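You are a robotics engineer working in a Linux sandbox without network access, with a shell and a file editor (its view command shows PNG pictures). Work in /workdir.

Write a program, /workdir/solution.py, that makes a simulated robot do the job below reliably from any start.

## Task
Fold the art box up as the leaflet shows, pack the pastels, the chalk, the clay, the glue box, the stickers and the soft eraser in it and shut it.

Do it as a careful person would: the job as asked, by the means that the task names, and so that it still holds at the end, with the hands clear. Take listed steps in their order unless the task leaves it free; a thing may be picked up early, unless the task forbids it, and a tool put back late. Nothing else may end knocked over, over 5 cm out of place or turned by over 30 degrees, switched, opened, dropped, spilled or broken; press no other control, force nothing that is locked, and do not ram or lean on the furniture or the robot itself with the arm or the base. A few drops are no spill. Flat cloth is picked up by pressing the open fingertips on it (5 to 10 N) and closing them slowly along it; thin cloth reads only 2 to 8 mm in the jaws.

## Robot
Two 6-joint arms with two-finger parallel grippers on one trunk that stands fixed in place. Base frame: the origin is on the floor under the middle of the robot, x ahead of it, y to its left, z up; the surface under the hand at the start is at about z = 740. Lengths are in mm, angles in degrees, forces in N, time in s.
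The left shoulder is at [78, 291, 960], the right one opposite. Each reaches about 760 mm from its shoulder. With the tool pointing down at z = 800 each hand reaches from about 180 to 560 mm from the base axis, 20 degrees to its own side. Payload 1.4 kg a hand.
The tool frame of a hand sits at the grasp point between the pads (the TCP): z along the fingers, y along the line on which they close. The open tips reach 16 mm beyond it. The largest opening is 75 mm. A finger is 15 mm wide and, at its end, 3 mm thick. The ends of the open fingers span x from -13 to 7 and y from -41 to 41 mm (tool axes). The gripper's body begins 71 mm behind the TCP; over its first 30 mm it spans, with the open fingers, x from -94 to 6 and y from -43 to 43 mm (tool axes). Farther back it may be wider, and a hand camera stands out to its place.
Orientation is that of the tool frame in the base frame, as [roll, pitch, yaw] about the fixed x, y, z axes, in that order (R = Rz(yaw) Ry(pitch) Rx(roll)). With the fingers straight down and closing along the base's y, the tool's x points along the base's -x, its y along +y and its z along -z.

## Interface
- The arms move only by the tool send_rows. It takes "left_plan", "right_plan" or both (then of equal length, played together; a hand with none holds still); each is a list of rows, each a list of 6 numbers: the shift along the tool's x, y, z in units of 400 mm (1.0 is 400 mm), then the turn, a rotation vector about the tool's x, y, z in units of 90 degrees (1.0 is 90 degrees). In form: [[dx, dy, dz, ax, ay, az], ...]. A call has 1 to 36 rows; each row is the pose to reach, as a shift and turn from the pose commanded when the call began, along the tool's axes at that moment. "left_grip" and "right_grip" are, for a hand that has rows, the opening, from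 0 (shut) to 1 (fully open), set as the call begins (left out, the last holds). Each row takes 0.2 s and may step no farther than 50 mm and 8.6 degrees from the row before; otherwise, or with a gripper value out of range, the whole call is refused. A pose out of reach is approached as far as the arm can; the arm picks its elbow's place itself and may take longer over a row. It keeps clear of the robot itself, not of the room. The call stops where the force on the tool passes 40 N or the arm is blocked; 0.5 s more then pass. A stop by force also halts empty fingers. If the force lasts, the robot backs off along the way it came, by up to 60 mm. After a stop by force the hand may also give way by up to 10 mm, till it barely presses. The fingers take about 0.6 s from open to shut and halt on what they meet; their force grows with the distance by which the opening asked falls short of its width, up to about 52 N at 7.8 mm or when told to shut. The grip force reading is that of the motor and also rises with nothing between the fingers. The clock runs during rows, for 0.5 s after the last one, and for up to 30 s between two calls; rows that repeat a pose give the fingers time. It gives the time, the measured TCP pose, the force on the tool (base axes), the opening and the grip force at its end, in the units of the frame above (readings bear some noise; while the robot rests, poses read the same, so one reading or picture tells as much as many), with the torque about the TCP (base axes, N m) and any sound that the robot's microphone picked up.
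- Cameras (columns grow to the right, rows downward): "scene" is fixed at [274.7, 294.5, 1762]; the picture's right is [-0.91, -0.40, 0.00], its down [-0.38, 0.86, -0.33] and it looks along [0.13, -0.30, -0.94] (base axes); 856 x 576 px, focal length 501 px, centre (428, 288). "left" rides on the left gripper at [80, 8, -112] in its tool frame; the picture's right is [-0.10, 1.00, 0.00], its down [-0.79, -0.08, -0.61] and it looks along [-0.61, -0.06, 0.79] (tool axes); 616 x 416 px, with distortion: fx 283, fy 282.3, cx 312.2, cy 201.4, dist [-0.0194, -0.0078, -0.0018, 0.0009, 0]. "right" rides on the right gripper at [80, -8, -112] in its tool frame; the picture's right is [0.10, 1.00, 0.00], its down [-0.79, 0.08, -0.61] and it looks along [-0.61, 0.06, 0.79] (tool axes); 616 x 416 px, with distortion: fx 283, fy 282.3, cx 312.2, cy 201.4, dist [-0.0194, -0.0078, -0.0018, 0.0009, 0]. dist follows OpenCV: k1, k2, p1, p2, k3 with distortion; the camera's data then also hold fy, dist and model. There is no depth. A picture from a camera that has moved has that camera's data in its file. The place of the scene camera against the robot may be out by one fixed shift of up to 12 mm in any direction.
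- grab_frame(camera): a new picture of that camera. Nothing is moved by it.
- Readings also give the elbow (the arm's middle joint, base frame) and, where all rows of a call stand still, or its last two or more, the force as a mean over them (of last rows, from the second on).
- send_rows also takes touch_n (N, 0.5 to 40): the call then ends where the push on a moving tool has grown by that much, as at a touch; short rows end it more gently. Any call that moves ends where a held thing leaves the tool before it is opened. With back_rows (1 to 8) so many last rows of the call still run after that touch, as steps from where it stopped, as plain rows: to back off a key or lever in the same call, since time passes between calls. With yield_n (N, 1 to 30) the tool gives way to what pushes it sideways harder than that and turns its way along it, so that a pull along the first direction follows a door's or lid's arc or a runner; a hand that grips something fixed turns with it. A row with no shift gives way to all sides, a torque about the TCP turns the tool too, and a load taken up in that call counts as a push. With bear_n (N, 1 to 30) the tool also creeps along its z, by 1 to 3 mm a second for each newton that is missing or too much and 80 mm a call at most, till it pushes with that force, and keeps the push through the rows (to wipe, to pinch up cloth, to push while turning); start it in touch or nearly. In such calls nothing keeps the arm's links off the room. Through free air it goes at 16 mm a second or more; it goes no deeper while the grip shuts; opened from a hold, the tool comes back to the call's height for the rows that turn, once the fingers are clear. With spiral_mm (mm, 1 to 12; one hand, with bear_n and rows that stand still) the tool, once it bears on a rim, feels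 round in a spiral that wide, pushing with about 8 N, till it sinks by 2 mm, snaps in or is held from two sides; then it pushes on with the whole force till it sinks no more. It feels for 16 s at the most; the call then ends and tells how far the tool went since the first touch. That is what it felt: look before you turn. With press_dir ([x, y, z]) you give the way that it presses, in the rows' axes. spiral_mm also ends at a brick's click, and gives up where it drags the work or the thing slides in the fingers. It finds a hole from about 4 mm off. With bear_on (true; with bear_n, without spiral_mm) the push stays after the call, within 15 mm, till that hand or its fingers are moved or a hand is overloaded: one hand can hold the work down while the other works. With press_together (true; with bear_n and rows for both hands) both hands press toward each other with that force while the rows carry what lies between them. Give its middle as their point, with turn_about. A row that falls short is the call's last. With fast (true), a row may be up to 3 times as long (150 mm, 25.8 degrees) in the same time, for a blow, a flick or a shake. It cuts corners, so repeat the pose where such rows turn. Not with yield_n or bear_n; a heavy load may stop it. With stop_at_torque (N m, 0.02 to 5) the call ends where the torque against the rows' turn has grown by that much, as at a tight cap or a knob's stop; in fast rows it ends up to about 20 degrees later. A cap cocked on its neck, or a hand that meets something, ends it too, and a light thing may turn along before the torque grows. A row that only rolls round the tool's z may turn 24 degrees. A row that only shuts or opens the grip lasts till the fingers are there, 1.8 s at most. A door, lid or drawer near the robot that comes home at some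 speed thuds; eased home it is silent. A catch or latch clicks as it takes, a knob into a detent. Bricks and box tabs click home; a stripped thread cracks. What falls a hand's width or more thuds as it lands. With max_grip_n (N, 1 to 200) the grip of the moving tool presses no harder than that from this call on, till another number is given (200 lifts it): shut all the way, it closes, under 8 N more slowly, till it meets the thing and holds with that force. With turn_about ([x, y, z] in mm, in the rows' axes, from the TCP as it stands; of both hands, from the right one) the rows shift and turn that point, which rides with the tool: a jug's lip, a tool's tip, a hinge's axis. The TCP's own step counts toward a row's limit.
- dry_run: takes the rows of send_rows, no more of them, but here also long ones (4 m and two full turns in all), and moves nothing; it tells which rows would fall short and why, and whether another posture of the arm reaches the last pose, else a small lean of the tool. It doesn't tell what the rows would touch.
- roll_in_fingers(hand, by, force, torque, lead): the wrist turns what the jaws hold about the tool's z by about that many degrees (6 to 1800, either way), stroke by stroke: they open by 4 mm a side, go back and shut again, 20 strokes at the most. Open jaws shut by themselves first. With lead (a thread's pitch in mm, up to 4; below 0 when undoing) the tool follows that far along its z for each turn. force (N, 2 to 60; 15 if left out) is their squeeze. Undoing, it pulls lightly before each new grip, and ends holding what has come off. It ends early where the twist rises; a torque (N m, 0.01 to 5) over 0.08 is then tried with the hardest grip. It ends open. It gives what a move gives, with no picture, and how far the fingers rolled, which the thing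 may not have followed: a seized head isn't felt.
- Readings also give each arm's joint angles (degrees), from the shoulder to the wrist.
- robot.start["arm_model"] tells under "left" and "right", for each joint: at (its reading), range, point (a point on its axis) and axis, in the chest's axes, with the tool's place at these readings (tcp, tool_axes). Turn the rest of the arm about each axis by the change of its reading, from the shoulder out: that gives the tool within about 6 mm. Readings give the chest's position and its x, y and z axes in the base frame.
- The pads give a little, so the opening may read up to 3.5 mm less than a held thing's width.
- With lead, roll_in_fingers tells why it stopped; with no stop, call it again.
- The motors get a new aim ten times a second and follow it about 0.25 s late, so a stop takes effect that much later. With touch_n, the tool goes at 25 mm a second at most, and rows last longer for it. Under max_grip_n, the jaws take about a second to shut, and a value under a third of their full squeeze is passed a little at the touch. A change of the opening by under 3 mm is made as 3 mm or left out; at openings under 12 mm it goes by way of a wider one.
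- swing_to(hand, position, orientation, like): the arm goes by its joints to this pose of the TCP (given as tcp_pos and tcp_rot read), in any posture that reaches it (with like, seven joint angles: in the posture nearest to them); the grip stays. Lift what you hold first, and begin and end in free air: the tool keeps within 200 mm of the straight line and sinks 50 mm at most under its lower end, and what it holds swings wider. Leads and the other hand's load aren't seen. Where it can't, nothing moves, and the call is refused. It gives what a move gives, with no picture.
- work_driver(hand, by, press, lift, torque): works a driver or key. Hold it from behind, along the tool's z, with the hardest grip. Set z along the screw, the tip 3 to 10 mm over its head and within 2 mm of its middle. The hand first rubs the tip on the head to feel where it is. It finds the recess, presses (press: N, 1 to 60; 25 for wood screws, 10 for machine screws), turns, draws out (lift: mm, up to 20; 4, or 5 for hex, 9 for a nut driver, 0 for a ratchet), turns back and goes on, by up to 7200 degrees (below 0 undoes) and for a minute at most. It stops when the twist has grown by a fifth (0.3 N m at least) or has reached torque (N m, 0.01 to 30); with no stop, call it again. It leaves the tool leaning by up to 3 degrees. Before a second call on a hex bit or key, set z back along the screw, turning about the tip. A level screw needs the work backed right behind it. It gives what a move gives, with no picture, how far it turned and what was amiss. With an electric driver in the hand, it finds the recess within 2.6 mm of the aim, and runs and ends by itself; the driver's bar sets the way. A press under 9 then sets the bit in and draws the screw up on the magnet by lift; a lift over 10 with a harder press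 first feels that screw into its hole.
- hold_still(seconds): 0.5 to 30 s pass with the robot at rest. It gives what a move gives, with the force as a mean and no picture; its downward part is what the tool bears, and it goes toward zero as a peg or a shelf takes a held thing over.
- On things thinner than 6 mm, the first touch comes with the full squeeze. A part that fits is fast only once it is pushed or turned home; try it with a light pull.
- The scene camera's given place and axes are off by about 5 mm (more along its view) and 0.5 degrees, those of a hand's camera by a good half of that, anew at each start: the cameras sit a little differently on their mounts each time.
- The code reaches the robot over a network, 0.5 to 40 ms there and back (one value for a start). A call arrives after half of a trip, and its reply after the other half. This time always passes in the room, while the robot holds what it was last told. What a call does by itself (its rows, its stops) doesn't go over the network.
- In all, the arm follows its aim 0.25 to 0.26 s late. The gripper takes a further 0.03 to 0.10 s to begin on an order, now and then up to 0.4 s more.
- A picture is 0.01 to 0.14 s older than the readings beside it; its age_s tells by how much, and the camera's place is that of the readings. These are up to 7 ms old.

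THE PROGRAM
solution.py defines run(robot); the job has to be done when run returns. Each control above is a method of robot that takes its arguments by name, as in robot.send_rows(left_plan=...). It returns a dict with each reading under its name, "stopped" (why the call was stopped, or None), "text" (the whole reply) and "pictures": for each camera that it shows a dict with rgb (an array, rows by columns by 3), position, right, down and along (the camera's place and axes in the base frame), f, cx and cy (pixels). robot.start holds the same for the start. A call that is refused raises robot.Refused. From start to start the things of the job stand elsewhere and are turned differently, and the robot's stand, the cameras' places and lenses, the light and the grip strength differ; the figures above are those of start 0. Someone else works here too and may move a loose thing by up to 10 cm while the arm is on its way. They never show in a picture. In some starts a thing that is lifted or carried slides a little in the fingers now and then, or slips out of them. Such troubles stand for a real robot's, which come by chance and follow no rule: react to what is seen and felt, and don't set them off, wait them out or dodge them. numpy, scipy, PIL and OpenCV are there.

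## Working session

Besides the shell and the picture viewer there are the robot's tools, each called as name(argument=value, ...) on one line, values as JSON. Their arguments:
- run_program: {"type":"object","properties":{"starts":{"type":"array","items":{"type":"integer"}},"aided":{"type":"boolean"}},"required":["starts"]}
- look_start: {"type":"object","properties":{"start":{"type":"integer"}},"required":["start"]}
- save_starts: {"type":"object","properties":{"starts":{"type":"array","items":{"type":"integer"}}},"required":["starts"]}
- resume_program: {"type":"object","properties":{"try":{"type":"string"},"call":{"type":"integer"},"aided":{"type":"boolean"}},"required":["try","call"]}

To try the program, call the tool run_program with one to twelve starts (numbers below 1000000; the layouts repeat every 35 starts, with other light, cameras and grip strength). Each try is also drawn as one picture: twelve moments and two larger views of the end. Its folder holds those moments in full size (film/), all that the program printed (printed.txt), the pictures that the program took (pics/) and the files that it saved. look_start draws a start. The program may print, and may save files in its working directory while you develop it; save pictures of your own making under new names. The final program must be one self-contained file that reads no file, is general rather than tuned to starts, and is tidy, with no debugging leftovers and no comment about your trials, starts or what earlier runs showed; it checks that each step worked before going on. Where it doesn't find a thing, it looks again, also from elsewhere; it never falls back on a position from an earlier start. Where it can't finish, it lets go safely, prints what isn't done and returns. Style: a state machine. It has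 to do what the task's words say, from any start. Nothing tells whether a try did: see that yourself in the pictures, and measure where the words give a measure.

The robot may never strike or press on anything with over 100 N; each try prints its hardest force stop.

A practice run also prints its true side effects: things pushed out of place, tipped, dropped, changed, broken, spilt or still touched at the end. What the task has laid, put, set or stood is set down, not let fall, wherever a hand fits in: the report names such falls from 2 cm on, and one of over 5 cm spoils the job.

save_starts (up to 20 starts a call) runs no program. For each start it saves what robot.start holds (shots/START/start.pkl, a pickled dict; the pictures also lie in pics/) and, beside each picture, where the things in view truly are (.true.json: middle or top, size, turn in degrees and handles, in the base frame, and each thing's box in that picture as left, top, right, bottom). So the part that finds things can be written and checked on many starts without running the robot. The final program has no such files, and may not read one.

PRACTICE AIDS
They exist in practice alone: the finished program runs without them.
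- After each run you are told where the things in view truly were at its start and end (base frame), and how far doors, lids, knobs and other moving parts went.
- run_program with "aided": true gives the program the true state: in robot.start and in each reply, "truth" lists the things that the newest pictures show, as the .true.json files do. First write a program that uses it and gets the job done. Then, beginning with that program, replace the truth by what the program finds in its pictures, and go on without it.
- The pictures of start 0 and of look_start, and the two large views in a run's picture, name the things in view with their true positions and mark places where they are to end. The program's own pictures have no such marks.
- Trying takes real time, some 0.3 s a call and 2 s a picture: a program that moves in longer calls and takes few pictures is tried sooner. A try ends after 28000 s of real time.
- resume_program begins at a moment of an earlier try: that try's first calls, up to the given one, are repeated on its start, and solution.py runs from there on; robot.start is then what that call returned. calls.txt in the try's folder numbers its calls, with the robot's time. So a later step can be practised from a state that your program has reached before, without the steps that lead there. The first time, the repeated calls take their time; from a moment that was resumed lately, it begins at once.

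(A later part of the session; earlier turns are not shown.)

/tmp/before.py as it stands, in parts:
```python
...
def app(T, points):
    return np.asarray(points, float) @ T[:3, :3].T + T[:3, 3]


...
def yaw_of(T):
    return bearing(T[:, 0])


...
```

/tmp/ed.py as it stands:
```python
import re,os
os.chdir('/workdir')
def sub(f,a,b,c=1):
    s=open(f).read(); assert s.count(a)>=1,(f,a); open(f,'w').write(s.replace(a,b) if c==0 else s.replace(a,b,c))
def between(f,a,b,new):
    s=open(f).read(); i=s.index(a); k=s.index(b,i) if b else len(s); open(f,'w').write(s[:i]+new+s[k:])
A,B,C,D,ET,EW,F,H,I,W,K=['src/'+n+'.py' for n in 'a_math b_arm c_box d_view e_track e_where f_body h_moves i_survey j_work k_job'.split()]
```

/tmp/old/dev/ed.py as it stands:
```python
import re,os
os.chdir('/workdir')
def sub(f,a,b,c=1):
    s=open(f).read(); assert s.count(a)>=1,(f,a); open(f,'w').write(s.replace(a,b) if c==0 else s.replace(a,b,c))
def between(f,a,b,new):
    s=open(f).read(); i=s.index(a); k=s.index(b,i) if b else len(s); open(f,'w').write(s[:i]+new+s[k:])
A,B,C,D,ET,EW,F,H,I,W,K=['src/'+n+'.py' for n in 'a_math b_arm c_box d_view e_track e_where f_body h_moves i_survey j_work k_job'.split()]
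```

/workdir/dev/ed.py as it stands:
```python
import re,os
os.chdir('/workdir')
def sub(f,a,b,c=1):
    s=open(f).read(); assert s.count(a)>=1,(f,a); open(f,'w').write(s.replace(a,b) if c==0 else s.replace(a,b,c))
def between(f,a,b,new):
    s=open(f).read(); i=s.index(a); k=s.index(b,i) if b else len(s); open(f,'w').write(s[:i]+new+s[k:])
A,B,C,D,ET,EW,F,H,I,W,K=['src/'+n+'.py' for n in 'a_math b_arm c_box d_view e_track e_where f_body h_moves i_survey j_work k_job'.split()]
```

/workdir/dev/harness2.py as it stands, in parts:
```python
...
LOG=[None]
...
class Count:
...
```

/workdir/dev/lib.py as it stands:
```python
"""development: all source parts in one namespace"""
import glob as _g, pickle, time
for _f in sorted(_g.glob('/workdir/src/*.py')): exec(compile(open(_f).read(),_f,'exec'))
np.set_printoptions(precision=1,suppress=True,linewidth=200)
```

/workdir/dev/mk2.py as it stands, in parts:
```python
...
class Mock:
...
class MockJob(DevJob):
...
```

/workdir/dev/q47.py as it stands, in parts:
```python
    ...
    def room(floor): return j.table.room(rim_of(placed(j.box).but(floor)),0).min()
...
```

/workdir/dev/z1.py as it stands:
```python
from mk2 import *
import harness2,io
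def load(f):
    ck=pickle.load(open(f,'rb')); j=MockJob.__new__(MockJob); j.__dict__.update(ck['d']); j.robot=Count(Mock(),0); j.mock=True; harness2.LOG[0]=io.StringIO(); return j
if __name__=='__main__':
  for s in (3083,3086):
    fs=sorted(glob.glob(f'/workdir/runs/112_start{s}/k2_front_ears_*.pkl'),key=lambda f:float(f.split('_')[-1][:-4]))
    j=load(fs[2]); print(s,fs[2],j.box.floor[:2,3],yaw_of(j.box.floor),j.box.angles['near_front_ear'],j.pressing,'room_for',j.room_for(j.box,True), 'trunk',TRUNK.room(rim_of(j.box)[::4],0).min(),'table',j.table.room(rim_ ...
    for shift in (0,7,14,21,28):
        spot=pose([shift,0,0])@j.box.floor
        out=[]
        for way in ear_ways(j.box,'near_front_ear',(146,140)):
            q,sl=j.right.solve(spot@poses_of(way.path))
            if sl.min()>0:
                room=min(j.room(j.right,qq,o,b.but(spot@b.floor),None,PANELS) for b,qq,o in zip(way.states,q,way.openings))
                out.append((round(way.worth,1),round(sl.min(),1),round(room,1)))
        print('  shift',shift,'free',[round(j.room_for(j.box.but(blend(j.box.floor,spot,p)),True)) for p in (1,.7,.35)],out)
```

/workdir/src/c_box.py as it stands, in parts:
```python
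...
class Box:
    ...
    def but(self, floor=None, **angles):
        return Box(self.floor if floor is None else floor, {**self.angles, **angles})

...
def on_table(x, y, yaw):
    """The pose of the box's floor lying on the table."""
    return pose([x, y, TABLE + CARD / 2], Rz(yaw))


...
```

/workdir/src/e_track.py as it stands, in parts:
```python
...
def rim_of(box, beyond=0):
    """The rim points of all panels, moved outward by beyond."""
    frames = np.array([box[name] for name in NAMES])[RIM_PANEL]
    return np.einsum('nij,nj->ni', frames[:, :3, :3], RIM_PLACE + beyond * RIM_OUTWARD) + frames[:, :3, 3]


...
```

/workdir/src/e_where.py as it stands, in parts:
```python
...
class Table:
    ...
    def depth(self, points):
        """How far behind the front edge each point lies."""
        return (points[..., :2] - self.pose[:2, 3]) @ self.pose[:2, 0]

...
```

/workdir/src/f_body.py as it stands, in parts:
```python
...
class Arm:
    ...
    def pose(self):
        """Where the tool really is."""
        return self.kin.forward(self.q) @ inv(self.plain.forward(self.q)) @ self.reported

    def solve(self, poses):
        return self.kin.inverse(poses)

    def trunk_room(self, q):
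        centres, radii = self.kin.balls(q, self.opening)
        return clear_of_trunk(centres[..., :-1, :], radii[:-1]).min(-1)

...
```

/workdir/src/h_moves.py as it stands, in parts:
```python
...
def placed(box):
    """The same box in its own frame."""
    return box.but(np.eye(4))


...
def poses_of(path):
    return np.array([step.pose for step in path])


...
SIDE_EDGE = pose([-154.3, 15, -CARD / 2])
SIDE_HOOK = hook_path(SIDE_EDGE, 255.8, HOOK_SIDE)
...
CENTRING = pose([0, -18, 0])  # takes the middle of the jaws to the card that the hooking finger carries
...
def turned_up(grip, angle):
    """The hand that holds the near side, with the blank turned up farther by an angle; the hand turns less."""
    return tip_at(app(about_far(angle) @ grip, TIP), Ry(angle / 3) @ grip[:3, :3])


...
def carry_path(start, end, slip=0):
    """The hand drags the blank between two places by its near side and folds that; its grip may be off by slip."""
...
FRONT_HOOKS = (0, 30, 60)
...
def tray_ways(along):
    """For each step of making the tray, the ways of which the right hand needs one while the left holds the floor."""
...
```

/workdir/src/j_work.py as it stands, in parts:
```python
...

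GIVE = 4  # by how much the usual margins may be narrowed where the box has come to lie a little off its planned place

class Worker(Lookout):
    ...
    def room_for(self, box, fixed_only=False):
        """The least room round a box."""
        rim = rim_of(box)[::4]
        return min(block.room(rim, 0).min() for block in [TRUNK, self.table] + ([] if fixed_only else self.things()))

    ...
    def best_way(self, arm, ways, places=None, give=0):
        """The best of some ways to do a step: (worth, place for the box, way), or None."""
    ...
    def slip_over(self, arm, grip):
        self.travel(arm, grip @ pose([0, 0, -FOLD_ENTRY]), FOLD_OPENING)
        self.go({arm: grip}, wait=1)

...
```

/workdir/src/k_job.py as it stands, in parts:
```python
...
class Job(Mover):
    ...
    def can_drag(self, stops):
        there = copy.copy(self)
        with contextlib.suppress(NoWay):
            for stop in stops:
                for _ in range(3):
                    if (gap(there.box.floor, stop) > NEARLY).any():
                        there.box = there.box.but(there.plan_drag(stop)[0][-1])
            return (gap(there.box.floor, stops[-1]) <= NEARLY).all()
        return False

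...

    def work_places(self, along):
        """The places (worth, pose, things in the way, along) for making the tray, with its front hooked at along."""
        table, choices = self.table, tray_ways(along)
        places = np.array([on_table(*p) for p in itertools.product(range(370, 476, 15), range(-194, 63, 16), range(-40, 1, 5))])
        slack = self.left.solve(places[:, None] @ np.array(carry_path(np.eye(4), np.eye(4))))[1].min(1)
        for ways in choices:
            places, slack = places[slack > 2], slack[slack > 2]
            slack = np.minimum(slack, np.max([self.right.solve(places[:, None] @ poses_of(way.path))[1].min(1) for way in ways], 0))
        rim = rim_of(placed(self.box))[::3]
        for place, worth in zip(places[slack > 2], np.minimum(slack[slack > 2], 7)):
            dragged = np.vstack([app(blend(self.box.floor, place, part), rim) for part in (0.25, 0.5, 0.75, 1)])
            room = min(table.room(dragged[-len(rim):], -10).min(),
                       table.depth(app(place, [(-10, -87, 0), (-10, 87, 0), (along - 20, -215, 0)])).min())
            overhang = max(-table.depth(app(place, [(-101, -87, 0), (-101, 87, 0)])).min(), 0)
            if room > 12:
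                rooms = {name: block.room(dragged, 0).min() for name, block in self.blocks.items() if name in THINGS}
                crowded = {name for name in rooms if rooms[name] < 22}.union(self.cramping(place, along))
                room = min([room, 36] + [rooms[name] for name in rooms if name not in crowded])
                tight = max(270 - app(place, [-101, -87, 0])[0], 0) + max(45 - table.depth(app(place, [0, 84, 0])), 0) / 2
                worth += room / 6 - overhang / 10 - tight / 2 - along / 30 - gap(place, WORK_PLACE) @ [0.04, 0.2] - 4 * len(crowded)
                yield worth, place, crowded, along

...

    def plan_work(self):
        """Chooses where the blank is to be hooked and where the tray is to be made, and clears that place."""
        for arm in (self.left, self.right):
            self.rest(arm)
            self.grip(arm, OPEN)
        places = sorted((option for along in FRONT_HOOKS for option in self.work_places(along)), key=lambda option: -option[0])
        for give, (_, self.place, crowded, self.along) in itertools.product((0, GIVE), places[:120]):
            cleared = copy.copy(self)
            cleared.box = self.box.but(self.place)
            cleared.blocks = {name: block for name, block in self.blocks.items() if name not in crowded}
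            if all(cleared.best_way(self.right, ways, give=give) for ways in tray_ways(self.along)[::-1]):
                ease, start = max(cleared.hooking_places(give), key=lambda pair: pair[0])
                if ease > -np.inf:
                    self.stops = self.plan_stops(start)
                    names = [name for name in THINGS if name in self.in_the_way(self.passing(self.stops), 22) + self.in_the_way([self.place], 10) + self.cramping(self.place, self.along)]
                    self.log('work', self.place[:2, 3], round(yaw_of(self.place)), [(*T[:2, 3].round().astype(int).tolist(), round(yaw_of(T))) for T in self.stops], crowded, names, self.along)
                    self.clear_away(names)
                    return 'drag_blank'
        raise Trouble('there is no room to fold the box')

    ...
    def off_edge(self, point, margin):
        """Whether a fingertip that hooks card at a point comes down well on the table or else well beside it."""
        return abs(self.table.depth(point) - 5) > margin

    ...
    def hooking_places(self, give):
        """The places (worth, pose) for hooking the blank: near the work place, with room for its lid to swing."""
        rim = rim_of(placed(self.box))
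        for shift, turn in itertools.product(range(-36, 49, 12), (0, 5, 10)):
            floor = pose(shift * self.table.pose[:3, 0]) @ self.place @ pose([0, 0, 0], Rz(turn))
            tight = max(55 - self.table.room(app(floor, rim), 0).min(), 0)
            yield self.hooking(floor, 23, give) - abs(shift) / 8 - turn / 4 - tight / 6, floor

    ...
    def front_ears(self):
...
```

```bash
cd /workdir/dev; cat > z4.py <<'EOF'
from z1 import *
for f in ('/tmp/bad_7_1.pkl','/tmp/bad_7_2.pkl'):
    j=load(f); print(j.box.floor[:2,3],yaw_of(j.box.floor), j.place[:2,3], j.table.pose[:2,3], yaw_of(j.table.pose), j.table.size)
    F=j.box.floor
    q,s=j.left.solve(F@poses_of(SIDE_HOOK)); print('hook',s.round(1), j.left.trunk_room(q).round())
    g=SIDE_HOOK[-1].pose@CENTRING
    q,s=j.left.solve(F@np.array([g]+[turned_up(g,t) for t in (7,14,21,27)])); print('up',s.round(1), j.left.trunk_room(q).round())
    q,s=j.left.solve(np.array(carry_path(F,j.place))); print('carry',s.round(1), j.left.trunk_room(q).round())
EOF
python3 z4.py
```

```text
Traceback (most recent call last):
  File "/workdir/dev/z4.py", line 3, in <module>
    j=load(f); print(j.box.floor[:2,3],yaw_of(j.box.floor), j.place[:2,3], j.table.pose[:2,3], yaw_of(j.table.pose), j.table.size)
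                                                                                                                     ^^^^^^^^^^^^
AttributeError: 'Table' object has no attribute 'size'
```

```bash
cd /workdir/dev; sed -i 's/, j.table.size)/)/' z4.py; python3 z4.py
```

```text
[ 367.  -163.2] -0.907510239726086 [ 385. -178.] [ 217.8 -217.8] -45.0
hook [ 2.6  3.7  4.1  4.1  2.8  2.8  2.  64.7 71.5 70.4 67.2 64.2] [10. 12. 12. 12. 20. 20. 21. 16. -4.  8. 12. 19.]
up [62.9 66.3 69.9 63.  54.5] [ 1. 30. 59. 70. 69.]
carry [63.8 57.3 50.7 43.9 37.9 40.4 28.3 15.2  4.2 21.7 40.4 59.3 69.4] [35. 47. 59. 60. 58. 56. 52. 46. 37. 49. 56. 39. 30.]
[ 367.1 -164.2] -0.7317473950193768 [ 385. -178.] [ 217.8 -217.8] -45.0
hook [ 1.5  2.6  3.   3.   1.8  1.8  0.9 63.6 70.5 69.3 68.  64.3] [10. 12. 12. 12. 20. 20. 21. 16. -3.  8. 12. 19.]
up [63.  66.4 70.  62.  53.5] [ 1. 30. 59. 69. 69.]
carry [62.7 56.3 49.8 43.1 37.3 39.8 27.5 14.3  3.2 20.9 39.7 58.9 68.9] [35. 47. 59. 60. 58. 56. 51. 45. 36. 49. 56. 39. 30.]
```

```bash
cd /workdir/dev; cat > e24.py <<'EOF'
from ed import *
sub(K,"""        there = copy.copy(self)
        there.box = self.box.but(floor)
        if (self.off_edge(app(floor, SIDE_EDGE[:3, 3]), margin) and there.room_for(there.box) > -8 - give
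""","""        there = copy.copy(self)
        there.box = self.box.but(floor)
        if (self.off_edge(app(floor, SIDE_EDGE[:3, 3]), margin) and there.room_for(there.box) > -8 - give
                and self.left.trunk_room(self.left.solve(floor @ poses_of(SIDE_HOOK))[0]).min() > 0
""")
EOF
cat > z5.py <<'EOF'
from mk2 import *
import harness2,io,multiprocessing
import lib; lib.print=lambda *a:None
def one(n):
    harness2.LOG[0]=io.StringIO(); j=MockJob.__new__(MockJob); j.__dict__.update(pickle.load(open(f'/tmp/fake/{n}.pkl','rb'))); j.robot=Count(Mock(),0); j.visits=Counter(); j.draws=Counter(); j.working='survey'
    j.clear_away=lambda *a:None
    try: j.plan_work()
    except Trouble as e: return f'{n} {e}'
    F=j.stops[-1]; return f'{n} {j.place[:2,3].round()} {round(yaw_of(j.place))} hook {F[:2,3].round()} {round(yaw_of(F))} trunk {j.left.trunk_room(j.left.solve(F@poses_of(SIDE_HOOK))[0]).min():.0f}'
with multiprocessing.Pool(2) as p:
    for r in p.imap(one,range(35)): print(r,flush=True)
EOF
timeout 500 python3 z5.py > /tmp/z5a.txt; cat /tmp/z5a.txt
```

```text
0 [415. -34.] -20 hook [415. -34.] -20 trunk 45
1 [415. -50.] -20 hook [427. -50.] -20 trunk 57
2 [415. -82.] -20 hook [379. -82.] -10 trunk 2
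3 [400. -34.] -15 hook [400. -34.] -5 trunk 22
4 [ 400. -130.] -15 hook [ 400. -130.] -15 trunk 25
5 [415. -50.] -20 hook [415. -50.] -15 trunk 40
6 [400. -50.] -20 hook [400. -50.] -10 trunk 23
7 [ 400. -130.] -15 hook [ 400. -130.] -15 trunk 25
8 [400. -50.] -15 hook [400. -50.] -10 trunk 23
9 [415. -66.] -20 hook [415. -66.] -20 trunk 45
10 [415. -82.] -20 hook [391. -82.] -20 trunk 21
11 [415. -66.] -20 hook [415. -66.] -20 trunk 45
12 [400. -50.] -15 hook [388. -50.] -5 trunk 10
13 [ 400. -114.] -10 hook [ 400. -114.] -10 trunk 23
14 [400. -50.] -15 hook [388. -50.] -5 trunk 10
15 [400. -82.] -15 hook [388. -82.] -5 trunk 10
16 [415. -82.] -20 hook [427. -82.] -20 trunk 56
17 [400. -66.] -15 hook [400. -66.] -15 trunk 25
18 [400.  -2.] -20 hook [424.  -2.] -20 trunk 54
19 [415. -98.] -15 hook [415. -98.] -15 trunk 40
20 [400. -98.] -15 hook [388. -98.] -5 trunk 10
21 [415. -50.] -20 hook [427. -50.] -20 trunk 57
22 [400. -82.] -15 hook [400. -82.] -15 trunk 25
23 [415. -66.] -20 hook [427. -66.] -20 trunk 57
24 [415. -50.] -20 hook [415. -50.] -20 trunk 45
25 [400. -98.] -15 hook [388. -98.] -5 trunk 10
26 [400. -98.] -10 hook [388. -98.] -5 trunk 10
27 [415. -66.] -20 hook [427. -66.] -20 trunk 57
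28 [415. -98.] -15 hook [415. -98.] -15 trunk 40
29 [415. -82.] -20 hook [415. -82.] -15 trunk 40
30 [415. -50.] -20 hook [427. -50.] -20 trunk 57
31 [415. -50.] -20 hook [415. -50.] -20 trunk 45
32 [400. -34.] -15 hook [388. -34.] -5 trunk 10
33 [400. -98.] -15 hook [388. -98.] -5 trunk 10
34 [415. -34.] -20 hook [415. -34.] -20 trunk 45
```

```bash
cd /workdir/dev; sed -i 's/\[0\]).min() > 0$/[0]).min() > 4 - give/' e24.py; python3 e24.py; cd /workdir/dev; grep -n "trunk_room" ../src/k_job.py; timeout 280 python3 z5.py > /tmp/z5b.txt; diff /tmp/z5a.txt /tmp/z5b.txt; timeout 250 python3 stress.py back_ears 1-3 7 2
```

```text
202:                and self.left.trunk_room(self.left.solve(floor @ poses_of(SIDE_HOOK))[0]).min() > 4 - give
3c3
< 2 [415. -82.] -20 hook [379. -82.] -10 trunk 2
---
> 2 [415. -82.] -20 hook [427. -82.] -20 trunk 56
7/1 (6s) FAIL plan_work: there is no room to fold the box drags 0 ears 0 [plan_work]
2/1 (7s) ok drags 2 ears 4 work [415. -66.] -20 [(439, -66, -10)] {'chalk'} ['chalk'] 0 end 146 end 85 end 146
7/2 (5s) FAIL plan_work: there is no room to fold the box drags 0 ears 0 [plan_work]
2/2 (7s) ok drags 2 ears 4 work [415. -66.] -20 [(439, -66, -10)] {'chalk'} ['chalk'] 0 end 146 end 85 end 146
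```

```bash
cd /workdir/dev; cat > z6.py <<'EOF'
from z1 import *
for f in ('/tmp/bad_7_1.pkl','/tmp/bad_7_2.pkl'):
    j=load(f); print(j.box.floor[:2,3],yaw_of(j.box.floor), j.table.pose[:2,3], yaw_of(j.table.pose))
    rim = rim_of(placed(j.box))[::3]; table=j.table
    for along in FRONT_HOOKS:
        print(' along',along,[(tuple(p[:2,3].round().astype(int)),round(yaw_of(p))) for w,p,c,a in sorted(j.work_places(along),key=lambda o:-o[0])])
    for p in [(400,-130,-15),(400,-114,-15),(400,-146,-15),(400,-130,-10),(400,-146,-10),(385,-146,-10),(415,-130,-15)]:
        place=on_table(*p)
        sl=[j.left.solve(place@np.array(carry_path(np.eye(4),np.eye(4))))[1].min()]
        for ways in tray_ways(0): sl.append(max(j.right.solve(place@poses_of(w.path))[1].min() for w in ways))
        print(p,np.round(sl,1),'room',table.room(app(place,rim),-10).min().round(),[table.depth(app(place, [(-10, -87, 0), (-10, 87, 0), (a - 20, -215, 0)])).round() for a in FRONT_HOOKS])
        c=copy.copy(j); c.box=j.box.but(place); c.blocks={'table':j.table}; c.place=place
        print('     ',[ (lambda b: b and round(b[0],1))(c.best_way(c.right,ways,give=GIVE)) for ways in tray_ways(0)], max(c.hooking_places(GIVE),key=lambda p:p[0])[0])
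EOF
python3 z6.py; grep -n "class Table" -A40 ../src/*.py | head -80
```

```text
[ 358.1 -341. ] -66.18690394879458 [ 217.8 -217.8] -45.0
 along 0 [((np.int64(385), np.int64(-162)), -5), ((np.int64(370), np.int64(-194)), 0), ((np.int64(385), np.int64(-178)), 0), ((np.int64(370), np.int64(-178)), -5)]
 along 30 [((np.int64(385), np.int64(-162)), -5), ((np.int64(370), np.int64(-194)), 0), ((np.int64(385), np.int64(-178)), 0), ((np.int64(370), np.int64(-178)), -5)]
 along 60 [((np.int64(385), np.int64(-162)), -5), ((np.int64(370), np.int64(-194)), 0), ((np.int64(385), np.int64(-178)), 0), ((np.int64(370), np.int64(-178)), -5)]
(400, -130, -15) [ 0.9 11.  32.2 34.7 26.2 23.5 39.2 10.3 42.2] room 211.0 [array([102.,  15., 157.]), array([102.,  15., 183.]), array([102.,  15., 209.])]
      [np.float64(2.3), np.float64(4.4), np.int64(12), np.int64(12), np.float64(-26.0), np.float64(9.0), np.float64(-27.7), np.float64(3.5)] 7.0
(400, -114, -15) [ 6.  10.5 34.1 33.3 25.5 25.6 37.8 13.3 41.8] room 223.0 [array([ 90.,   3., 146.]), array([ 90.,   3., 172.]), array([ 90.,   3., 198.])]
      [np.float64(2.3), np.float64(4.4), np.int64(12), np.int64(12), np.float64(-26.0), np.float64(9.0), np.float64(-26.0), np.float64(3.5)] 7.0
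(400, -146, -15) [-4.2 11.3 30.5 34.5 27.1 21.4 40.3  7.  42.5] room 199.0 [array([113.,  26., 168.]), array([113.,  26., 194.]), array([113.,  26., 220.])]
      [np.float64(2.3), np.float64(4.4), np.int64(12), np.int64(12), np.float64(-26.6), np.float64(9.0), np.float64(-31.0), np.float64(3.5)] -inf
(400, -130, -10) [ 5.7  4.7 32.2 31.8 31.2 19.3 39.1  1.9 41.8] room 210.0 [array([108.,   9., 174.]), array([108.,   9., 198.]), array([108.,   9., 223.])]
      [np.float64(2.3), np.float64(4.4), np.int64(12), np.int64(12), np.float64(-28.5), np.float64(9.0), np.float64(-36.1), np.float64(6.8)] 7.0
(400, -146, -10) [ 0.5  5.2 30.7 29.7 32.2 17.2 40.2 -1.6 42.1] room 197.0 [array([120.,  20., 185.]), array([120.,  20., 210.]), array([120.,  20., 234.])]
      [np.float64(2.3), np.float64(4.4), np.int64(12), np.int64(12), np.float64(-28.5), np.float64(9.0), None, np.float64(6.8)] 7.0
(385, -146, -10) [ 6.2 12.5 27.5 30.6 28.8 17.5 42.3  0.6 43.1] room 205.0 [array([109.,   9., 174.]), array([109.,   9., 199.]), array([109.,   9., 224.])]
      [np.float64(2.3), np.float64(4.4), np.int64(12), np.int64(12), np.float64(-28.5), np.float64(9.0), np.float64(-37.4), None] 7.0
(415, -130, -15) [-4.9  3.7 35.4 32.6 29.6 23.2 36.9  8.1 42.2] room 201.0 [array([112.,  25., 168.]), array([112.,  25., 194.]), array([112.,  25., 220.])]
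      [np.float64(2.3), np.float64(4.4), np.int64(12), np.int64(12), np.float64(-26.0), np.float64(9.0), np.float64(-29.9), np.float64(9.0)] -inf
[ 358.1 -341. ] -66.18690394879458 [ 217.8 -217.8] -45.0
 along 0 [((np.int64(385), np.int64(-178)), 0), ((np.int64(385), np.int64(-162)), -5), ((np.int64(370), np.int64(-194)), 0), ((np.int64(370), np.int64(-178)), -5)]
 along 30 [((np.int64(385), np.int64(-178)), 0), ((np.int64(385), np.int64(-162)), -5), ((np.int64(370), np.int64(-194)), 0), ((np.int64(370), np.int64(-178)), -5)]
 along 60 [((np.int64(385), np.int64(-178)), 0), ((np.int64(385), np.int64(-162)), -5), ((np.int64(370), np.int64(-194)), 0), ((np.int64(370), np.int64(-178)), -5)]
(400, -130, -15) [-0.2 12.7 31.1 36.7 26.1 26.7 36.7 13.3 43.9] room 211.0 [array([102.,  15., 157.]), array([102.,  15., 183.]), array([102.,  15., 209.])]
      [np.float64(2.3), np.float64(4.4), np.int64(12), np.int64(12), np.float64(-26.0), np.float64(9.0), np.float64(-26.0), np.float64(3.4)] 7.0
(400, -114, -15) [ 4.8 12.3 32.9 35.4 25.4 28.7 34.6 16.5 43.5] room 223.0 [array([ 90.,   3., 146.]), array([ 90.,   3., 172.]), array([ 90.,   3., 198.])]
      [np.float64(2.3), np.float64(4.4), np.int64(12), np.int64(12), np.float64(-26.0), np.float64(9.0), np.float64(-26.0), np.float64(3.4)] 7.0
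(400, -146, -15) [-5.4 12.9 29.4 34.9 27.2 24.6 38.9  9.9 43.8] room 199.0 [array([113.,  26., 168.]), array([113.,  26., 194.]), array([113.,  26., 220.])]
      [np.float64(2.3), np.float64(4.4), np.int64(12), np.int64(12), np.float64(-26.0), np.float64(9.0), np.float64(-28.1), np.float64(3.4)] -inf
(400, -130, -10) [ 4.5  6.5 31.1 32.3 31.3 22.5 41.1  4.8 43.5] room 210.0 [array([108.,   9., 174.]), array([108.,   9., 198.]), array([108.,   9., 223.])]
      [np.float64(2.3), np.float64(4.4), np.int64(12), np.int64(12), np.float64(-26.0), np.float64(9.0), np.float64(-33.2), np.float64(6.8)] 7.0
(400, -146, -10) [-0.6  6.9 29.7 30.1 32.4 20.4 42.1  1.2 43.8] room 197.0 [array([120.,  20., 185.]), array([120.,  20., 210.]), array([120.,  20., 234.])]
      [np.float64(2.3), np.float64(4.4), np.int64(12), np.int64(12), np.float64(-27.6), np.float64(9.0), np.float64(-36.8), np.float64(6.8)] 7.0
(385, -146, -10) [ 5.1 14.2 26.4 31.  29.  20.7 43.   3.4 42.6] room 205.0 [array([109.,   9., 174.]), array([109.,   9., 199.]), array([109.,   9., 224.])]
      [np.float64(2.3), np.float64(4.4), np.int64(12), np.int64(12), np.float64(-27.3), np.float64(9.0), np.float64(-34.6), None] 7.0
(415, -130, -15) [-6.1  5.4 34.3 34.6 29.6 26.5 37.2 11.1 42.8] room 201.0 [array([112.,  25., 168.]), array([112.,  25., 194.]), array([112.,  25., 220.])]
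      [np.float64(2.3), np.float64(4.4), np.int64(12), np.int64(12), np.float64(-26.0), np.float64(9.0), np.float64(-26.9), np.float64(9.0)] -inf
../src/e_where.py:70:class Table:
../src/e_where.py-71-    """The table's front edge, the walls round the table and what stands on it."""
../src/e_where.py-72-    LEAN = 0.3  # how far the leaflet leans back for each mm of its height
../src/e_where.py-73-
../src/e_where.py-74-    def __init__(self, views, blank, things):
../src/e_where.py-75-        wood, seen = from_above([view.only(1) for view in views], (view.like((0, 0), 0.15) for view in views))
../src/e_where.py-76-        known = footprint(blank, 12)
../src/e_where.py-77-        for block in things:
../src/e_where.py-78-            known |= block.room(np.dstack([GRID, np.full(known.shape, block.pose[2, 3])]), 0) < 25
../src/e_where.py-79-        votes = np.where(known, 0, (wood - 0.45) * np.minimum(seen, 1))
../src/e_where.py-80-        self.pose = self.front_edge(votes, blank)
../src/e_where.py-81-        x, y = np.moveaxis(app(inv(self.pose), np.dstack([GRID, 0 * seen]))[..., :2], -1, 0)
../src/e_where.py-82-        bare = ndimage.binary_opening((wood * seen > 0.6) | (wood > 0.5) | known, np.ones((3, 3))) & (x > 0)
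../src/e_where.py-83-        parts = ndimage.label(bare)[0]
../src/e_where.py-84-        bare = parts == np.bincount(parts[parts > 0]).argmax()
../src/e_where.py-85-        self.walls = []
../src/e_where.py-86-        for across, normal in ((x, (1, 0, 0)), (y, (0, 1, 0)), (-y, (0, -1, 0))):
../src/e_where.py-87-            end = np.percentile(across[bare], 99.9)
../src/e_where.py-88-            beyond = (across > end + 10) & (across < end + 40) & (x > 0) & (seen > 0.5)
../src/e_where.py-89-            if beyond.sum() > 100:
../src/e_where.py-90-                self.walls.append((self.pose[:3, :3] @ normal, end + self.pose[:3, 3] @ self.pose[:3, :3] @ normal))
../src/e_where.py-91-        clutter = ndimage.binary_opening(~bare & (x > 60) & (seen > 0.5), np.ones((17, 17)))
../src/e_where.py-92-        self.clearance = CELL * np.float32(ndimage.distance_transform_edt(~clutter) - ndimage.distance_transform_edt(clutter))
../src/e_where.py-93-
../src/e_where.py-94-    @staticmethod
../src/e_where.py-95-    def front_edge(votes, blank):
../src/e_where.py-96-        """The frame, with x into the table, on the line with the most wood behind it and the least before it."""
../src/e_where.py-97-        near, best = np.linalg.norm(GRID - blank.floor[:2, 3], axis=-1) < 600, (-np.inf, None)
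../src/e_where.py-98-        for yaw in np.arange(-70, 70, 0.5):
../src/e_where.py-99-            ahead = np.array([cos(yaw), sin(yaw)])
../src/e_where.py-100-            depths = np.arange(100, max(blank.floor[:2, 3] @ ahead, 200), 2)
../src/e_where.py-101-            score = np.correlate(np.histogram(GRID[near] @ ahead, depths, weights=votes[near])[0], np.repeat([-1, 1], 20), 'same')
../src/e_where.py-102-            if score.max() > best[0]:
../src/e_where.py-103-                best = score.max(), pose([*depths[score.argmax()] * ahead, TABLE], Rz(yaw))
../src/e_where.py-104-        return best[1]
../src/e_where.py-105-
../src/e_where.py-106-    def depth(self, points):
../src/e_where.py-107-        """How far behind the front edge each point lies."""
../src/e_where.py-108-        return (points[..., :2] - self.pose[:2, 3]) @ self.pose[:2, 0]
../src/e_where.py-109-
../src/e_where.py-110-    def top(self):
```

```bash
cd /workdir/dev; cat > e25.py <<'EOF'
from ed import *
sub(K,'''    def work_places(self, along):
        """The places (worth, pose, things in the way, along) for making the tray, with its front hooked at along."""
        table, choices = self.table, tray_ways(along)
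        places = np.array([on_table(*p) for p in itertools.product(range(370, 476, 15), range(-194, 63, 16), range(-40, 1, 5))])
''','''    def work_places(self, along, give):
        """The places (worth, pose, things in the way, along) for making the tray, with its front hooked at along."""
        table, choices, least = self.table, tray_ways(along), 2 - give / 2
        grid = itertools.product(range(370, 476, 15), range(-194, 63, 8 if give else 16), range(-40, 1, 5))
        places = np.array(list(itertools.starmap(on_table, grid)))
''')
sub(K,"places, slack = places[slack > 2], slack[slack > 2]","places, slack = places[slack > least], slack[slack > least]")
sub(K,"zip(places[slack > 2], np.minimum(slack[slack > 2], 7))","zip(places[slack > least], np.minimum(slack[slack > least], 7))")
sub(K,'''    def plan_work(self):
''','''    def work_options(self):
        """The best places for making the tray: first with the usual margins, then with narrowed ones."""
        for give in (0, GIVE):
            places = sorted((option for along in FRONT_HOOKS for option in self.work_places(along, give)), key=lambda option: -option[0])
            yield from ((give, *option[1:]) for option in places[:120])

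    def plan_work(self):
''')
sub(K,'''        places = sorted((option for along in FRONT_HOOKS for option in self.work_places(along)), key=lambda option: -option[0])
        for give, (_, self.place, crowded, self.along) in itertools.product((0, GIVE), places[:120]):
''','''        for give, self.place, crowded, self.along in self.work_options():
''')
sub(W,"GIVE = 4  # by how much the usual margins may be narrowed where the box has come to lie a little off its planned place","GIVE = 4  # by how much the usual margins may be narrowed where there is no way within them")
EOF
python3 e25.py; cd /workdir/dev; timeout 500 python3 stress.py back_ears 0-10 7
```

```text
7/0 (9s) ok drags 5 ears 4 work [ 400. -178.] -5 [(296, -291, -36), (383, -161, -5)] {'clay'} [] 0 end 146 end 100 end 146
7/1 (14s) ok drags 5 ears 4 work [ 400. -130.] -15 [(279, -276, -28), (400, -130, -15)] {'clay'} [] 0 end 146 end 70 end 146
7/2 (11s) FAIL front_ears: a pose is out of reach of the right arm drags 5 ears 2 [plan_work] work [ 400. -154.] -5 [(275, -283, -36), (392, -146, -5)] {'clay'} [] 0 [drag_blank] drag 8 2 [ 304. -303.] -46 [drag_blank] drag 9 2 [ 275. -283.] -36 [drag_blank] drag 9 2 [ 375. -165.] -9 [drag_blank] drag 9 2 [ 392. -146.] -5 [drag_blank] [hook_side] plan 6 [carry_blank] [raise_sides] [raise_sides] [raise_sides] [front_ears] plan 10 end 146 [front_ears] plan -31 (array([ 405., -153.]), -6) plan -32 (array([ 411., -153.]), -6) plan -25
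7/3 (7s) ok drags 4 ears 4 work [ 400. -130.] -15 [(279, -276, -28), (400, -130, -15)] {'clay'} [] 0 end 146 end 70 end 146
7/4 (7s) ok drags 4 ears 4 work [ 400. -146.] -15 [(279, -284, -28), (400, -146, -15)] {'clay'} [] 0 end 146 end 70 end 146
7/5 (9s) ok drags 5 ears 4 work [ 400. -130.] -15 [(279, -276, -28), (400, -130, -15)] {'clay'} [] 0 end 146 end 70 end 146
7/6 (8s) ok drags 4 ears 4 work [ 400. -130.] -15 [(279, -276, -28), (400, -130, -15)] {'clay'} [] 0 end 146 end 70 end 146
7/7 (8s) ok drags 4 ears 4 work [ 400. -130.] -15 [(279, -276, -28), (400, -130, -15)] {'clay'} [] 0 end 146 end 70 end 146
7/8 (7s) FAIL front_ears: a pose is out of reach of the right arm drags 5 ears 1 [plan_work] work [ 400. -162.] 0 [(296, -323, -50), (383, -145, 0)] {'clay'} [] 0 [drag_blank] drag 8 2 [ 303. -325.] -52 [drag_blank] drag 9 2 [ 349. -223.] -23 [drag_blank] drag 8 2 [ 379. -156.] -3 [drag_blank] drag 9 2 [ 383. -145.] 0 [drag_blank] [hook_side] plan -3 [carry_blank] [raise_sides] [raise_sides] [raise_sides] [front_ears] plan 3
7/9 (8s) ok drags 4 ears 4 work [ 400. -130.] -15 [(279, -276, -28), (400, -130, -15)] {'clay'} [] 0 end 146 end 70 end 146
```

```bash
cd /workdir/dev; cat > z7.py <<'EOF'
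from z1 import *
for f in ('/tmp/bad_7_2.pkl','/tmp/bad_7_8.pkl'):
    j=load(f); print(f,j.box.floor[:2,3],yaw_of(j.box.floor),{k:round(v) for k,v in j.box.angles.items() if 'front_ear' in k})
    op=type(j.right).posture
    def posture(s,T):
        q,sl=s.solve(T)
        if sl<0 or s.trunk_room(q)<3: print('   ',s.name,q.round(),round(sl,1),s.trunk_room(q).round(1))
        return op(s,T)
    type(j.right).posture=posture
    try: print(j.front_ears())
    except Exception: print(traceback.format_exc()[-900:])
    type(j.right).posture=op
    print(harness2.LOG[0].getvalue()[-600:])
EOF
python3 z7.py
```

```text
/tmp/bad_7_2.pkl [ 404.2 -152. ] -5.962622711894223 {'far_front_ear': 86, 'near_front_ear': -38}
    right [ -9. -18. 159.  33.  79. 129.] -10.9 -2.1
rkdir/src/j_work.py", line 230, in slip_over
    self.travel(arm, grip @ pose([0, 0, -FOLD_ENTRY]), FOLD_OPENING)
    ~~~~~~~~~~~^^^^^^^^^^^^^^^^^^^^^^^^^^^^^^^^^^^^^^^^^^^^^^^^^^^^^
  File "/workdir/src/f_body.py", line 199, in travel
    way, spare = self.route(arm, goal, max(arm.opening, opening or 0), skip)
                 ~~~~~~~~~~^^^^^^^^^^^^^^^^^^^^^^^^^^^^^^^^^^^^^^^^^^^^^^^^^
  File "/workdir/dev/harness2.py", line 65, in route
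    r=super().route(a,*k)
  File "/workdir/src/f_body.py", line 161, in route
    first, last = arm.plain.inverse(arm.command)[0], arm.posture(goal)
                                                     ~~~~~~~~~~~^^^^^^
  File "/workdir/dev/z7.py", line 8, in posture
    return op(s,T)
  File "/workdir/src/f_body.py", line 68, in posture
    raise NoWay(f'a pose is out of reach of the {self.name} arm')
lib.NoWay: a pose is out of reach of the right arm

plan -25

/tmp/bad_7_8.pkl [ 391.5 -161.4] -0.20260360983419656 {'far_front_ear': -38, 'near_front_ear': -38}
    right [   8.   42.   80.   57.   91. -123.] -4.8 59.2
rkdir/src/j_work.py", line 230, in slip_over
    self.travel(arm, grip @ pose([0, 0, -FOLD_ENTRY]), FOLD_OPENING)
    ~~~~~~~~~~~^^^^^^^^^^^^^^^^^^^^^^^^^^^^^^^^^^^^^^^^^^^^^^^^^^^^^
  File "/workdir/src/f_body.py", line 199, in travel
    way, spare = self.route(arm, goal, max(arm.opening, opening or 0), skip)
                 ~~~~~~~~~~^^^^^^^^^^^^^^^^^^^^^^^^^^^^^^^^^^^^^^^^^^^^^^^^^
  File "/workdir/dev/harness2.py", line 65, in route
    r=super().route(a,*k)
  File "/workdir/src/f_body.py", line 161, in route
    first, last = arm.plain.inverse(arm.command)[0], arm.posture(goal)
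                                                     ~~~~~~~~~~~^^^^^^
  File "/workdir/dev/z7.py", line 8, in posture
    return op(s,T)
  File "/workdir/src/f_body.py", line 68, in posture
    raise NoWay(f'a pose is out of reach of the {self.name} arm')
lib.NoWay: a pose is out of reach of the right arm

plan 3
```

```bash
cd /workdir; grep -n "def fold(self" -A34 bak/solution_074.py; grep -n "def ear_ways" -A10 bak/solution_074.py bak/solution_109.py; for t in bak/01_1118.tgz bak/01_1535.tgz bak/01_1846.tgz bak/01_2016.tgz; do echo $t; tar xzOf $t 2>/dev/null | grep -a -n "slip_over(arm\|for lead in" | head; done
```

```text
1998:    def fold(self, arm, panel, ways, dwell=0):
1999-        """Grips a panel, takes the box through the states of one of the ways, and lets go.
2000-
2001-        A crease that is folded right over is held there for dwell rows, so that it springs back less.
2002-        """
2003-        way = self.choose(arm, ways)
2004-        grip = inv(way.states[1][panel]) @ way.path[1].pose
2005-        states = [box.but(self.box.floor @ box.floor) for box in way.states[1:-1]]
2006-        if gap(states[0].floor, self.box.floor)[1] > 5:
2007-            self.go({self.right: states[0].floor @ self.hold}, turn=4, wait=1)
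2008-            self.box = self.box.but(states[0].floor)
2009-            self.look(IN_HAND, back=(-20, 10))
2010-
2011-        def both(states):
2012-            paths = {arm: [box[panel] @ grip for box in states]}
2013-            return paths if self.hold is None else {**paths, self.right: [box.floor @ self.hold for box in states]}
2014-
2015-        self.slip_over(arm, self.box[panel] @ grip)
2016-        self.go(both(states[:1]), {arm: 0}, wait=3, max_grip_n=200)
2017-        if arm.opening < 1:
2018-            raise Trouble(f'the {panel.replace("_", " ")} is not in the jaws')
2019-        self.go(both(states[1:13]), wait=1 + dwell * (states[12].angles[panel] > 135))
2020-        self.go(both(states[13:]), wait=1)
2021-        self.box = states[-1]
2022-        self.grip(arm, 12, 2)
2023-        self.grip(arm, 25, 1)
2024-        self.go({arm: arm.goal @ pose([0, 0, -FOLD_ENTRY])})
2025-
2026-    def sweep(self, arm, way):
2027-        self.approach(arm, way.path, way.openings[0])
2028-        self.follow(arm, way.path[1], wait=1)
2029-        for opening, stage in itertools.groupby(zip(way.openings[2:], way.path[2:]), key=lambda pair: pair[0]):
2030-            self.follow(arm, [step for _, step in stage], opening, stride=10, wait=0 if opening else 2, max_grip_n=200)
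2031-
2032-
bak/solution_074.py:1413:def ear_ways(box, ear, ends=(146, 140, 100, 85, 70)):
bak/solution_074.py-1414-    """The ways to twist an ear in: all at once, or only part of the way."""
bak/solution_074.py-1415-    box, upward = placed(box), np.sign(box[ear][2, 1])
bak/solution_074.py-1416-    now = box.angles[ear]
bak/solution_074.py-1417-    return [fold_way(ear, pinch(43, 7 * upward, slant * upward, camera), (end - 146) / 2 - lead / 4,
bak/solution_074.py-1418-                     course(box.but(**{ear: now + lead}), {ear: end}, {ear: let_go_at(end)}))
bak/solution_074.py-1419-            for slant in (78, 90, 105) for camera in (1, -1) for lead in (0, 10) for end in ends if end > now + 45]
bak/solution_074.py-1420-
bak/solution_074.py-1421-
bak/solution_074.py-1422-FLOOR_PRESS = press_path(0, 78, aim([0.2, -0.7, -1], [0, 1, 0]), 20)
bak/solution_074.py-1423-
--
bak/solution_109.py:1493:def ear_ways(box, ear, ends=(146, 140, 100, 85, 70)):
bak/solution_109.py-1494-    """The ways to twist an ear in: all at once, or only part of the way."""
bak/solution_109.py-1495-    box, upward = placed(box), np.sign(box[ear][2, 1])
bak/solution_109.py-1496-    now = box.angles[ear]
bak/solution_109.py-1497-    return [fold_way(ear, pinch(43, 7 * upward, slant * upward, camera), (end - 146) / 2 - lead / 4,
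bak/solution_109.py-1498-                     course(box.but(**{ear: now + lead}), {ear: end}, {ear: let_go_at(end)}))
bak/solution_109.py-1499-            for slant in (78, 90, 105) for camera in (1, -1) for lead in (0, 10) for end in ends if end > now + 45]
bak/solution_109.py-1500-
bak/solution_109.py-1501-
bak/solution_109.py-1502-FLOOR_PRESS = press_path(0, 78, aim([0.2, -0.7, -1], [0, 1, 0]), 20)
bak/solution_109.py-1503-
bak/01_1118.tgz
606:            for slant in (78, 90, 105) for camera in (1, -1) for lead in (0, 10) for end in ends if end > now + 45]
bak/01_1535.tgz
315:        self.slip_over(arm, self.box[panel] @ grip)
718:            for slant in (78, 90, 105) for camera in (1, -1) for lead in (0, 10) for end in ends if end > now + 45]
bak/01_1846.tgz
315:        self.slip_over(arm, self.box[panel] @ grip)
718:            for slant in (78, 90, 105) for camera in (1, -1) for lead in (0, 10) for end in ends if end > now + 45]
bak/01_2016.tgz
342:        self.slip_over(arm, self.box[panel] @ grip)
771:            for slant in (78, 90, 105) for camera in (1, -1) for lead in (0, 10) for end in ends if end > now + 45]
```

```bash
cd /workdir; tar xzOf bak/01_1118.tgz | grep -a -n "def fold(self" -A26; grep -l "lead" dev/e*.py | head; grep -h "^plan\| plan " runs/10[9]_start*/printed.txt runs/11[01]_start*/printed.txt 2>/dev/null | head -3; ls runs/111_start3083
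```

```text
219:    def fold(self, arm, panel, ways, dwell=0):
220-        """Grips a panel, takes the box through the states of one of the ways, and lets go.
221-
222-        A crease that is folded right over is held there for dwell rows, so that it springs back less.
223-        """
224-        way = self.choose(arm, ways)
225-        grip = inv(way.states[1][panel]) @ way.path[1].pose
226-        states = [box.but(self.box.floor @ box.floor) for box in way.states[1:-1]]
227-        if gap(states[0].floor, self.box.floor)[1] > 5:
228-            self.go({self.right: states[0].floor @ self.hold}, turn=4, wait=1)
229-            self.box = self.box.but(states[0].floor)
230-            self.look(IN_HAND, back=(-20, 10))
231-
232-        def both(states):
233-            paths = {arm: [box[panel] @ grip for box in states]}
234-            return paths if self.hold is None else {**paths, self.right: [box.floor @ self.hold for box in states]}
235-
236-        entry = self.box[panel] @ grip
237-        self.travel(arm, entry @ pose([0, 0, -FOLD_ENTRY]), FOLD_OPENING)
238-        self.go({arm: entry}, wait=1)
239-        self.go(both(states[:1]), {arm: 0}, wait=3, max_grip_n=200)
240-        self.rep('grip', arm)
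241-        self.go(both(states[1:13]), wait=1 + dwell * (states[12].angles[panel] > 140))
242-        self.rep('bent', arm)
243-        self.go(both(states[13:]), wait=1)
244-        self.box = states[-1]
245-        self.grip(arm, 12, 2)
dev/e1.py
dev/e13.py
calls.txt
film
film.png
pics
printed.txt
solution.py
```

```bash
cd /workdir/dev; cat > e26.py <<'EOF'
from ed import *
sub(W,"        self.slip_over(arm, self.box[panel] @ grip)\n","        self.slip_over(arm, self.box.but(**{panel: states[0].angles[panel]})[panel] @ grip)\n")
EOF
python3 e26.py; cd /workdir/dev; python3 z7.py | tail -20; timeout 500 python3 stress.py back_ears 0-16 7 | cut -c1-220
```

```text
/tmp/bad_7_2.pkl [ 404.2 -152. ] -5.962622711894223 {'far_front_ear': 86, 'near_front_ear': -38}
front_ears
plan -25
  CLOSE right 0 [-122.3 -121.2   33. ]
  CLOSE right 0 [-122.3 -121.2   33. ]
  grip: r tip [-122.2 -121.2   33.1] err [ 0.1 -0.   0. ] [-0. -0. -0.] F [-0.5 -0.2 -0.5] w 2
  bent: r tip [-59.7 -75.7  34.1] err [ 0.1  0.  -0. ] [ 0. -0.  0.] F [-0.5 -0.2 -0.5] w 2

/tmp/bad_7_8.pkl [ 391.5 -161.4] -0.20260360983419656 {'far_front_ear': -38, 'near_front_ear': -38}
front_ears
plan 3
  grip: r tip [ 122.1 -121.2   33. ] err [-0.1 -0.  -0. ] [ 0.  0. -0.] F [-0.5 -0.1 -0.5] w 2
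  bent: r tip [ 77.9 -47.6  33.8] err [-0.1 -0.  -0. ] [ 0.  0. -0.] F [-0.5 -0.1 -0.5] w 2

7/0 (10s) ok drags 5 ears 4 work [ 400. -178.] -5 [(296, -291, -36), (383, -161, -5)] {'clay'} [] 0 end 146 end 100 end 146
7/1 (15s) ok drags 5 ears 4 work [ 400. -130.] -15 [(279, -276, -28), (400, -130, -15)] {'clay'} [] 0 end 146 end 70 end 146
7/2 (13s) ok drags 5 ears 4 work [ 400. -154.] -5 [(275, -283, -36), (392, -146, -5)] {'clay'} [] 0 end 146 end 100 end 146
7/3 (7s) ok drags 4 ears 4 work [ 400. -130.] -15 [(279, -276, -28), (400, -130, -15)] {'clay'} [] 0 end 146 end 70 end 146
7/4 (8s) ok drags 4 ears 4 work [ 400. -146.] -15 [(279, -284, -28), (400, -146, -15)] {'clay'} [] 0 end 146 end 70 end 146
7/5 (10s) ok drags 5 ears 4 work [ 400. -130.] -15 [(279, -276, -28), (400, -130, -15)] {'clay'} [] 0 end 146 end 70 end 146
7/6 (10s) ok drags 4 ears 4 work [ 400. -130.] -15 [(279, -276, -28), (400, -130, -15)] {'clay'} [] 0 end 146 end 70 end 146
7/7 (10s) ok drags 4 ears 4 work [ 400. -130.] -15 [(279, -276, -28), (400, -130, -15)] {'clay'} [] 0 end 146 end 70 end 146
7/8 (9s) ok drags 5 ears 4 work [ 400. -162.] 0 [(296, -323, -50), (383, -145, 0)] {'clay'} [] 0 end 146 end 100 end 146
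7/9 (10s) ok drags 4 ears 4 work [ 400. -130.] -15 [(279, -276, -28), (400, -130, -15)] {'clay'} [] 0 end 146 end 70 end 146
7/10 (12s) ok drags 5 ears 4 work [ 400. -162.] -5 [(275, -287, -36), (392, -154, -5)] {'clay'} [] 0 end 146 end 100 end 146
7/11 (9s) ok drags 4 ears 4 work [ 400. -130.] -15 [(279, -276, -28), (400, -130, -15)] {'clay'} [] 0 end 146 end 70 end 146
7/12 (7s) ok drags 4 ears 4 work [ 400. -146.] -15 [(279, -284, -28), (400, -146, -15)] {'clay'} [] 0 end 146 end 70 end 146
7/13 (8s) ok drags 4 ears 4 work [ 400. -130.] -15 [(279, -276, -28), (400, -130, -15)] {'clay'} [] 0 end 146 end 70 end 146
7/14 (8s) ok drags 4 ears 4 work [ 400. -146.] -15 [(279, -284, -28), (400, -146, -15)] {'clay'} [] 0 end 146 end 70 end 146
7/15 (10s) ok drags 4 ears 4 work [ 400. -130.] -15 [(279, -276, -28), (400, -130, -15)] {'clay'} [] 0 end 146 end 70 end 146
```

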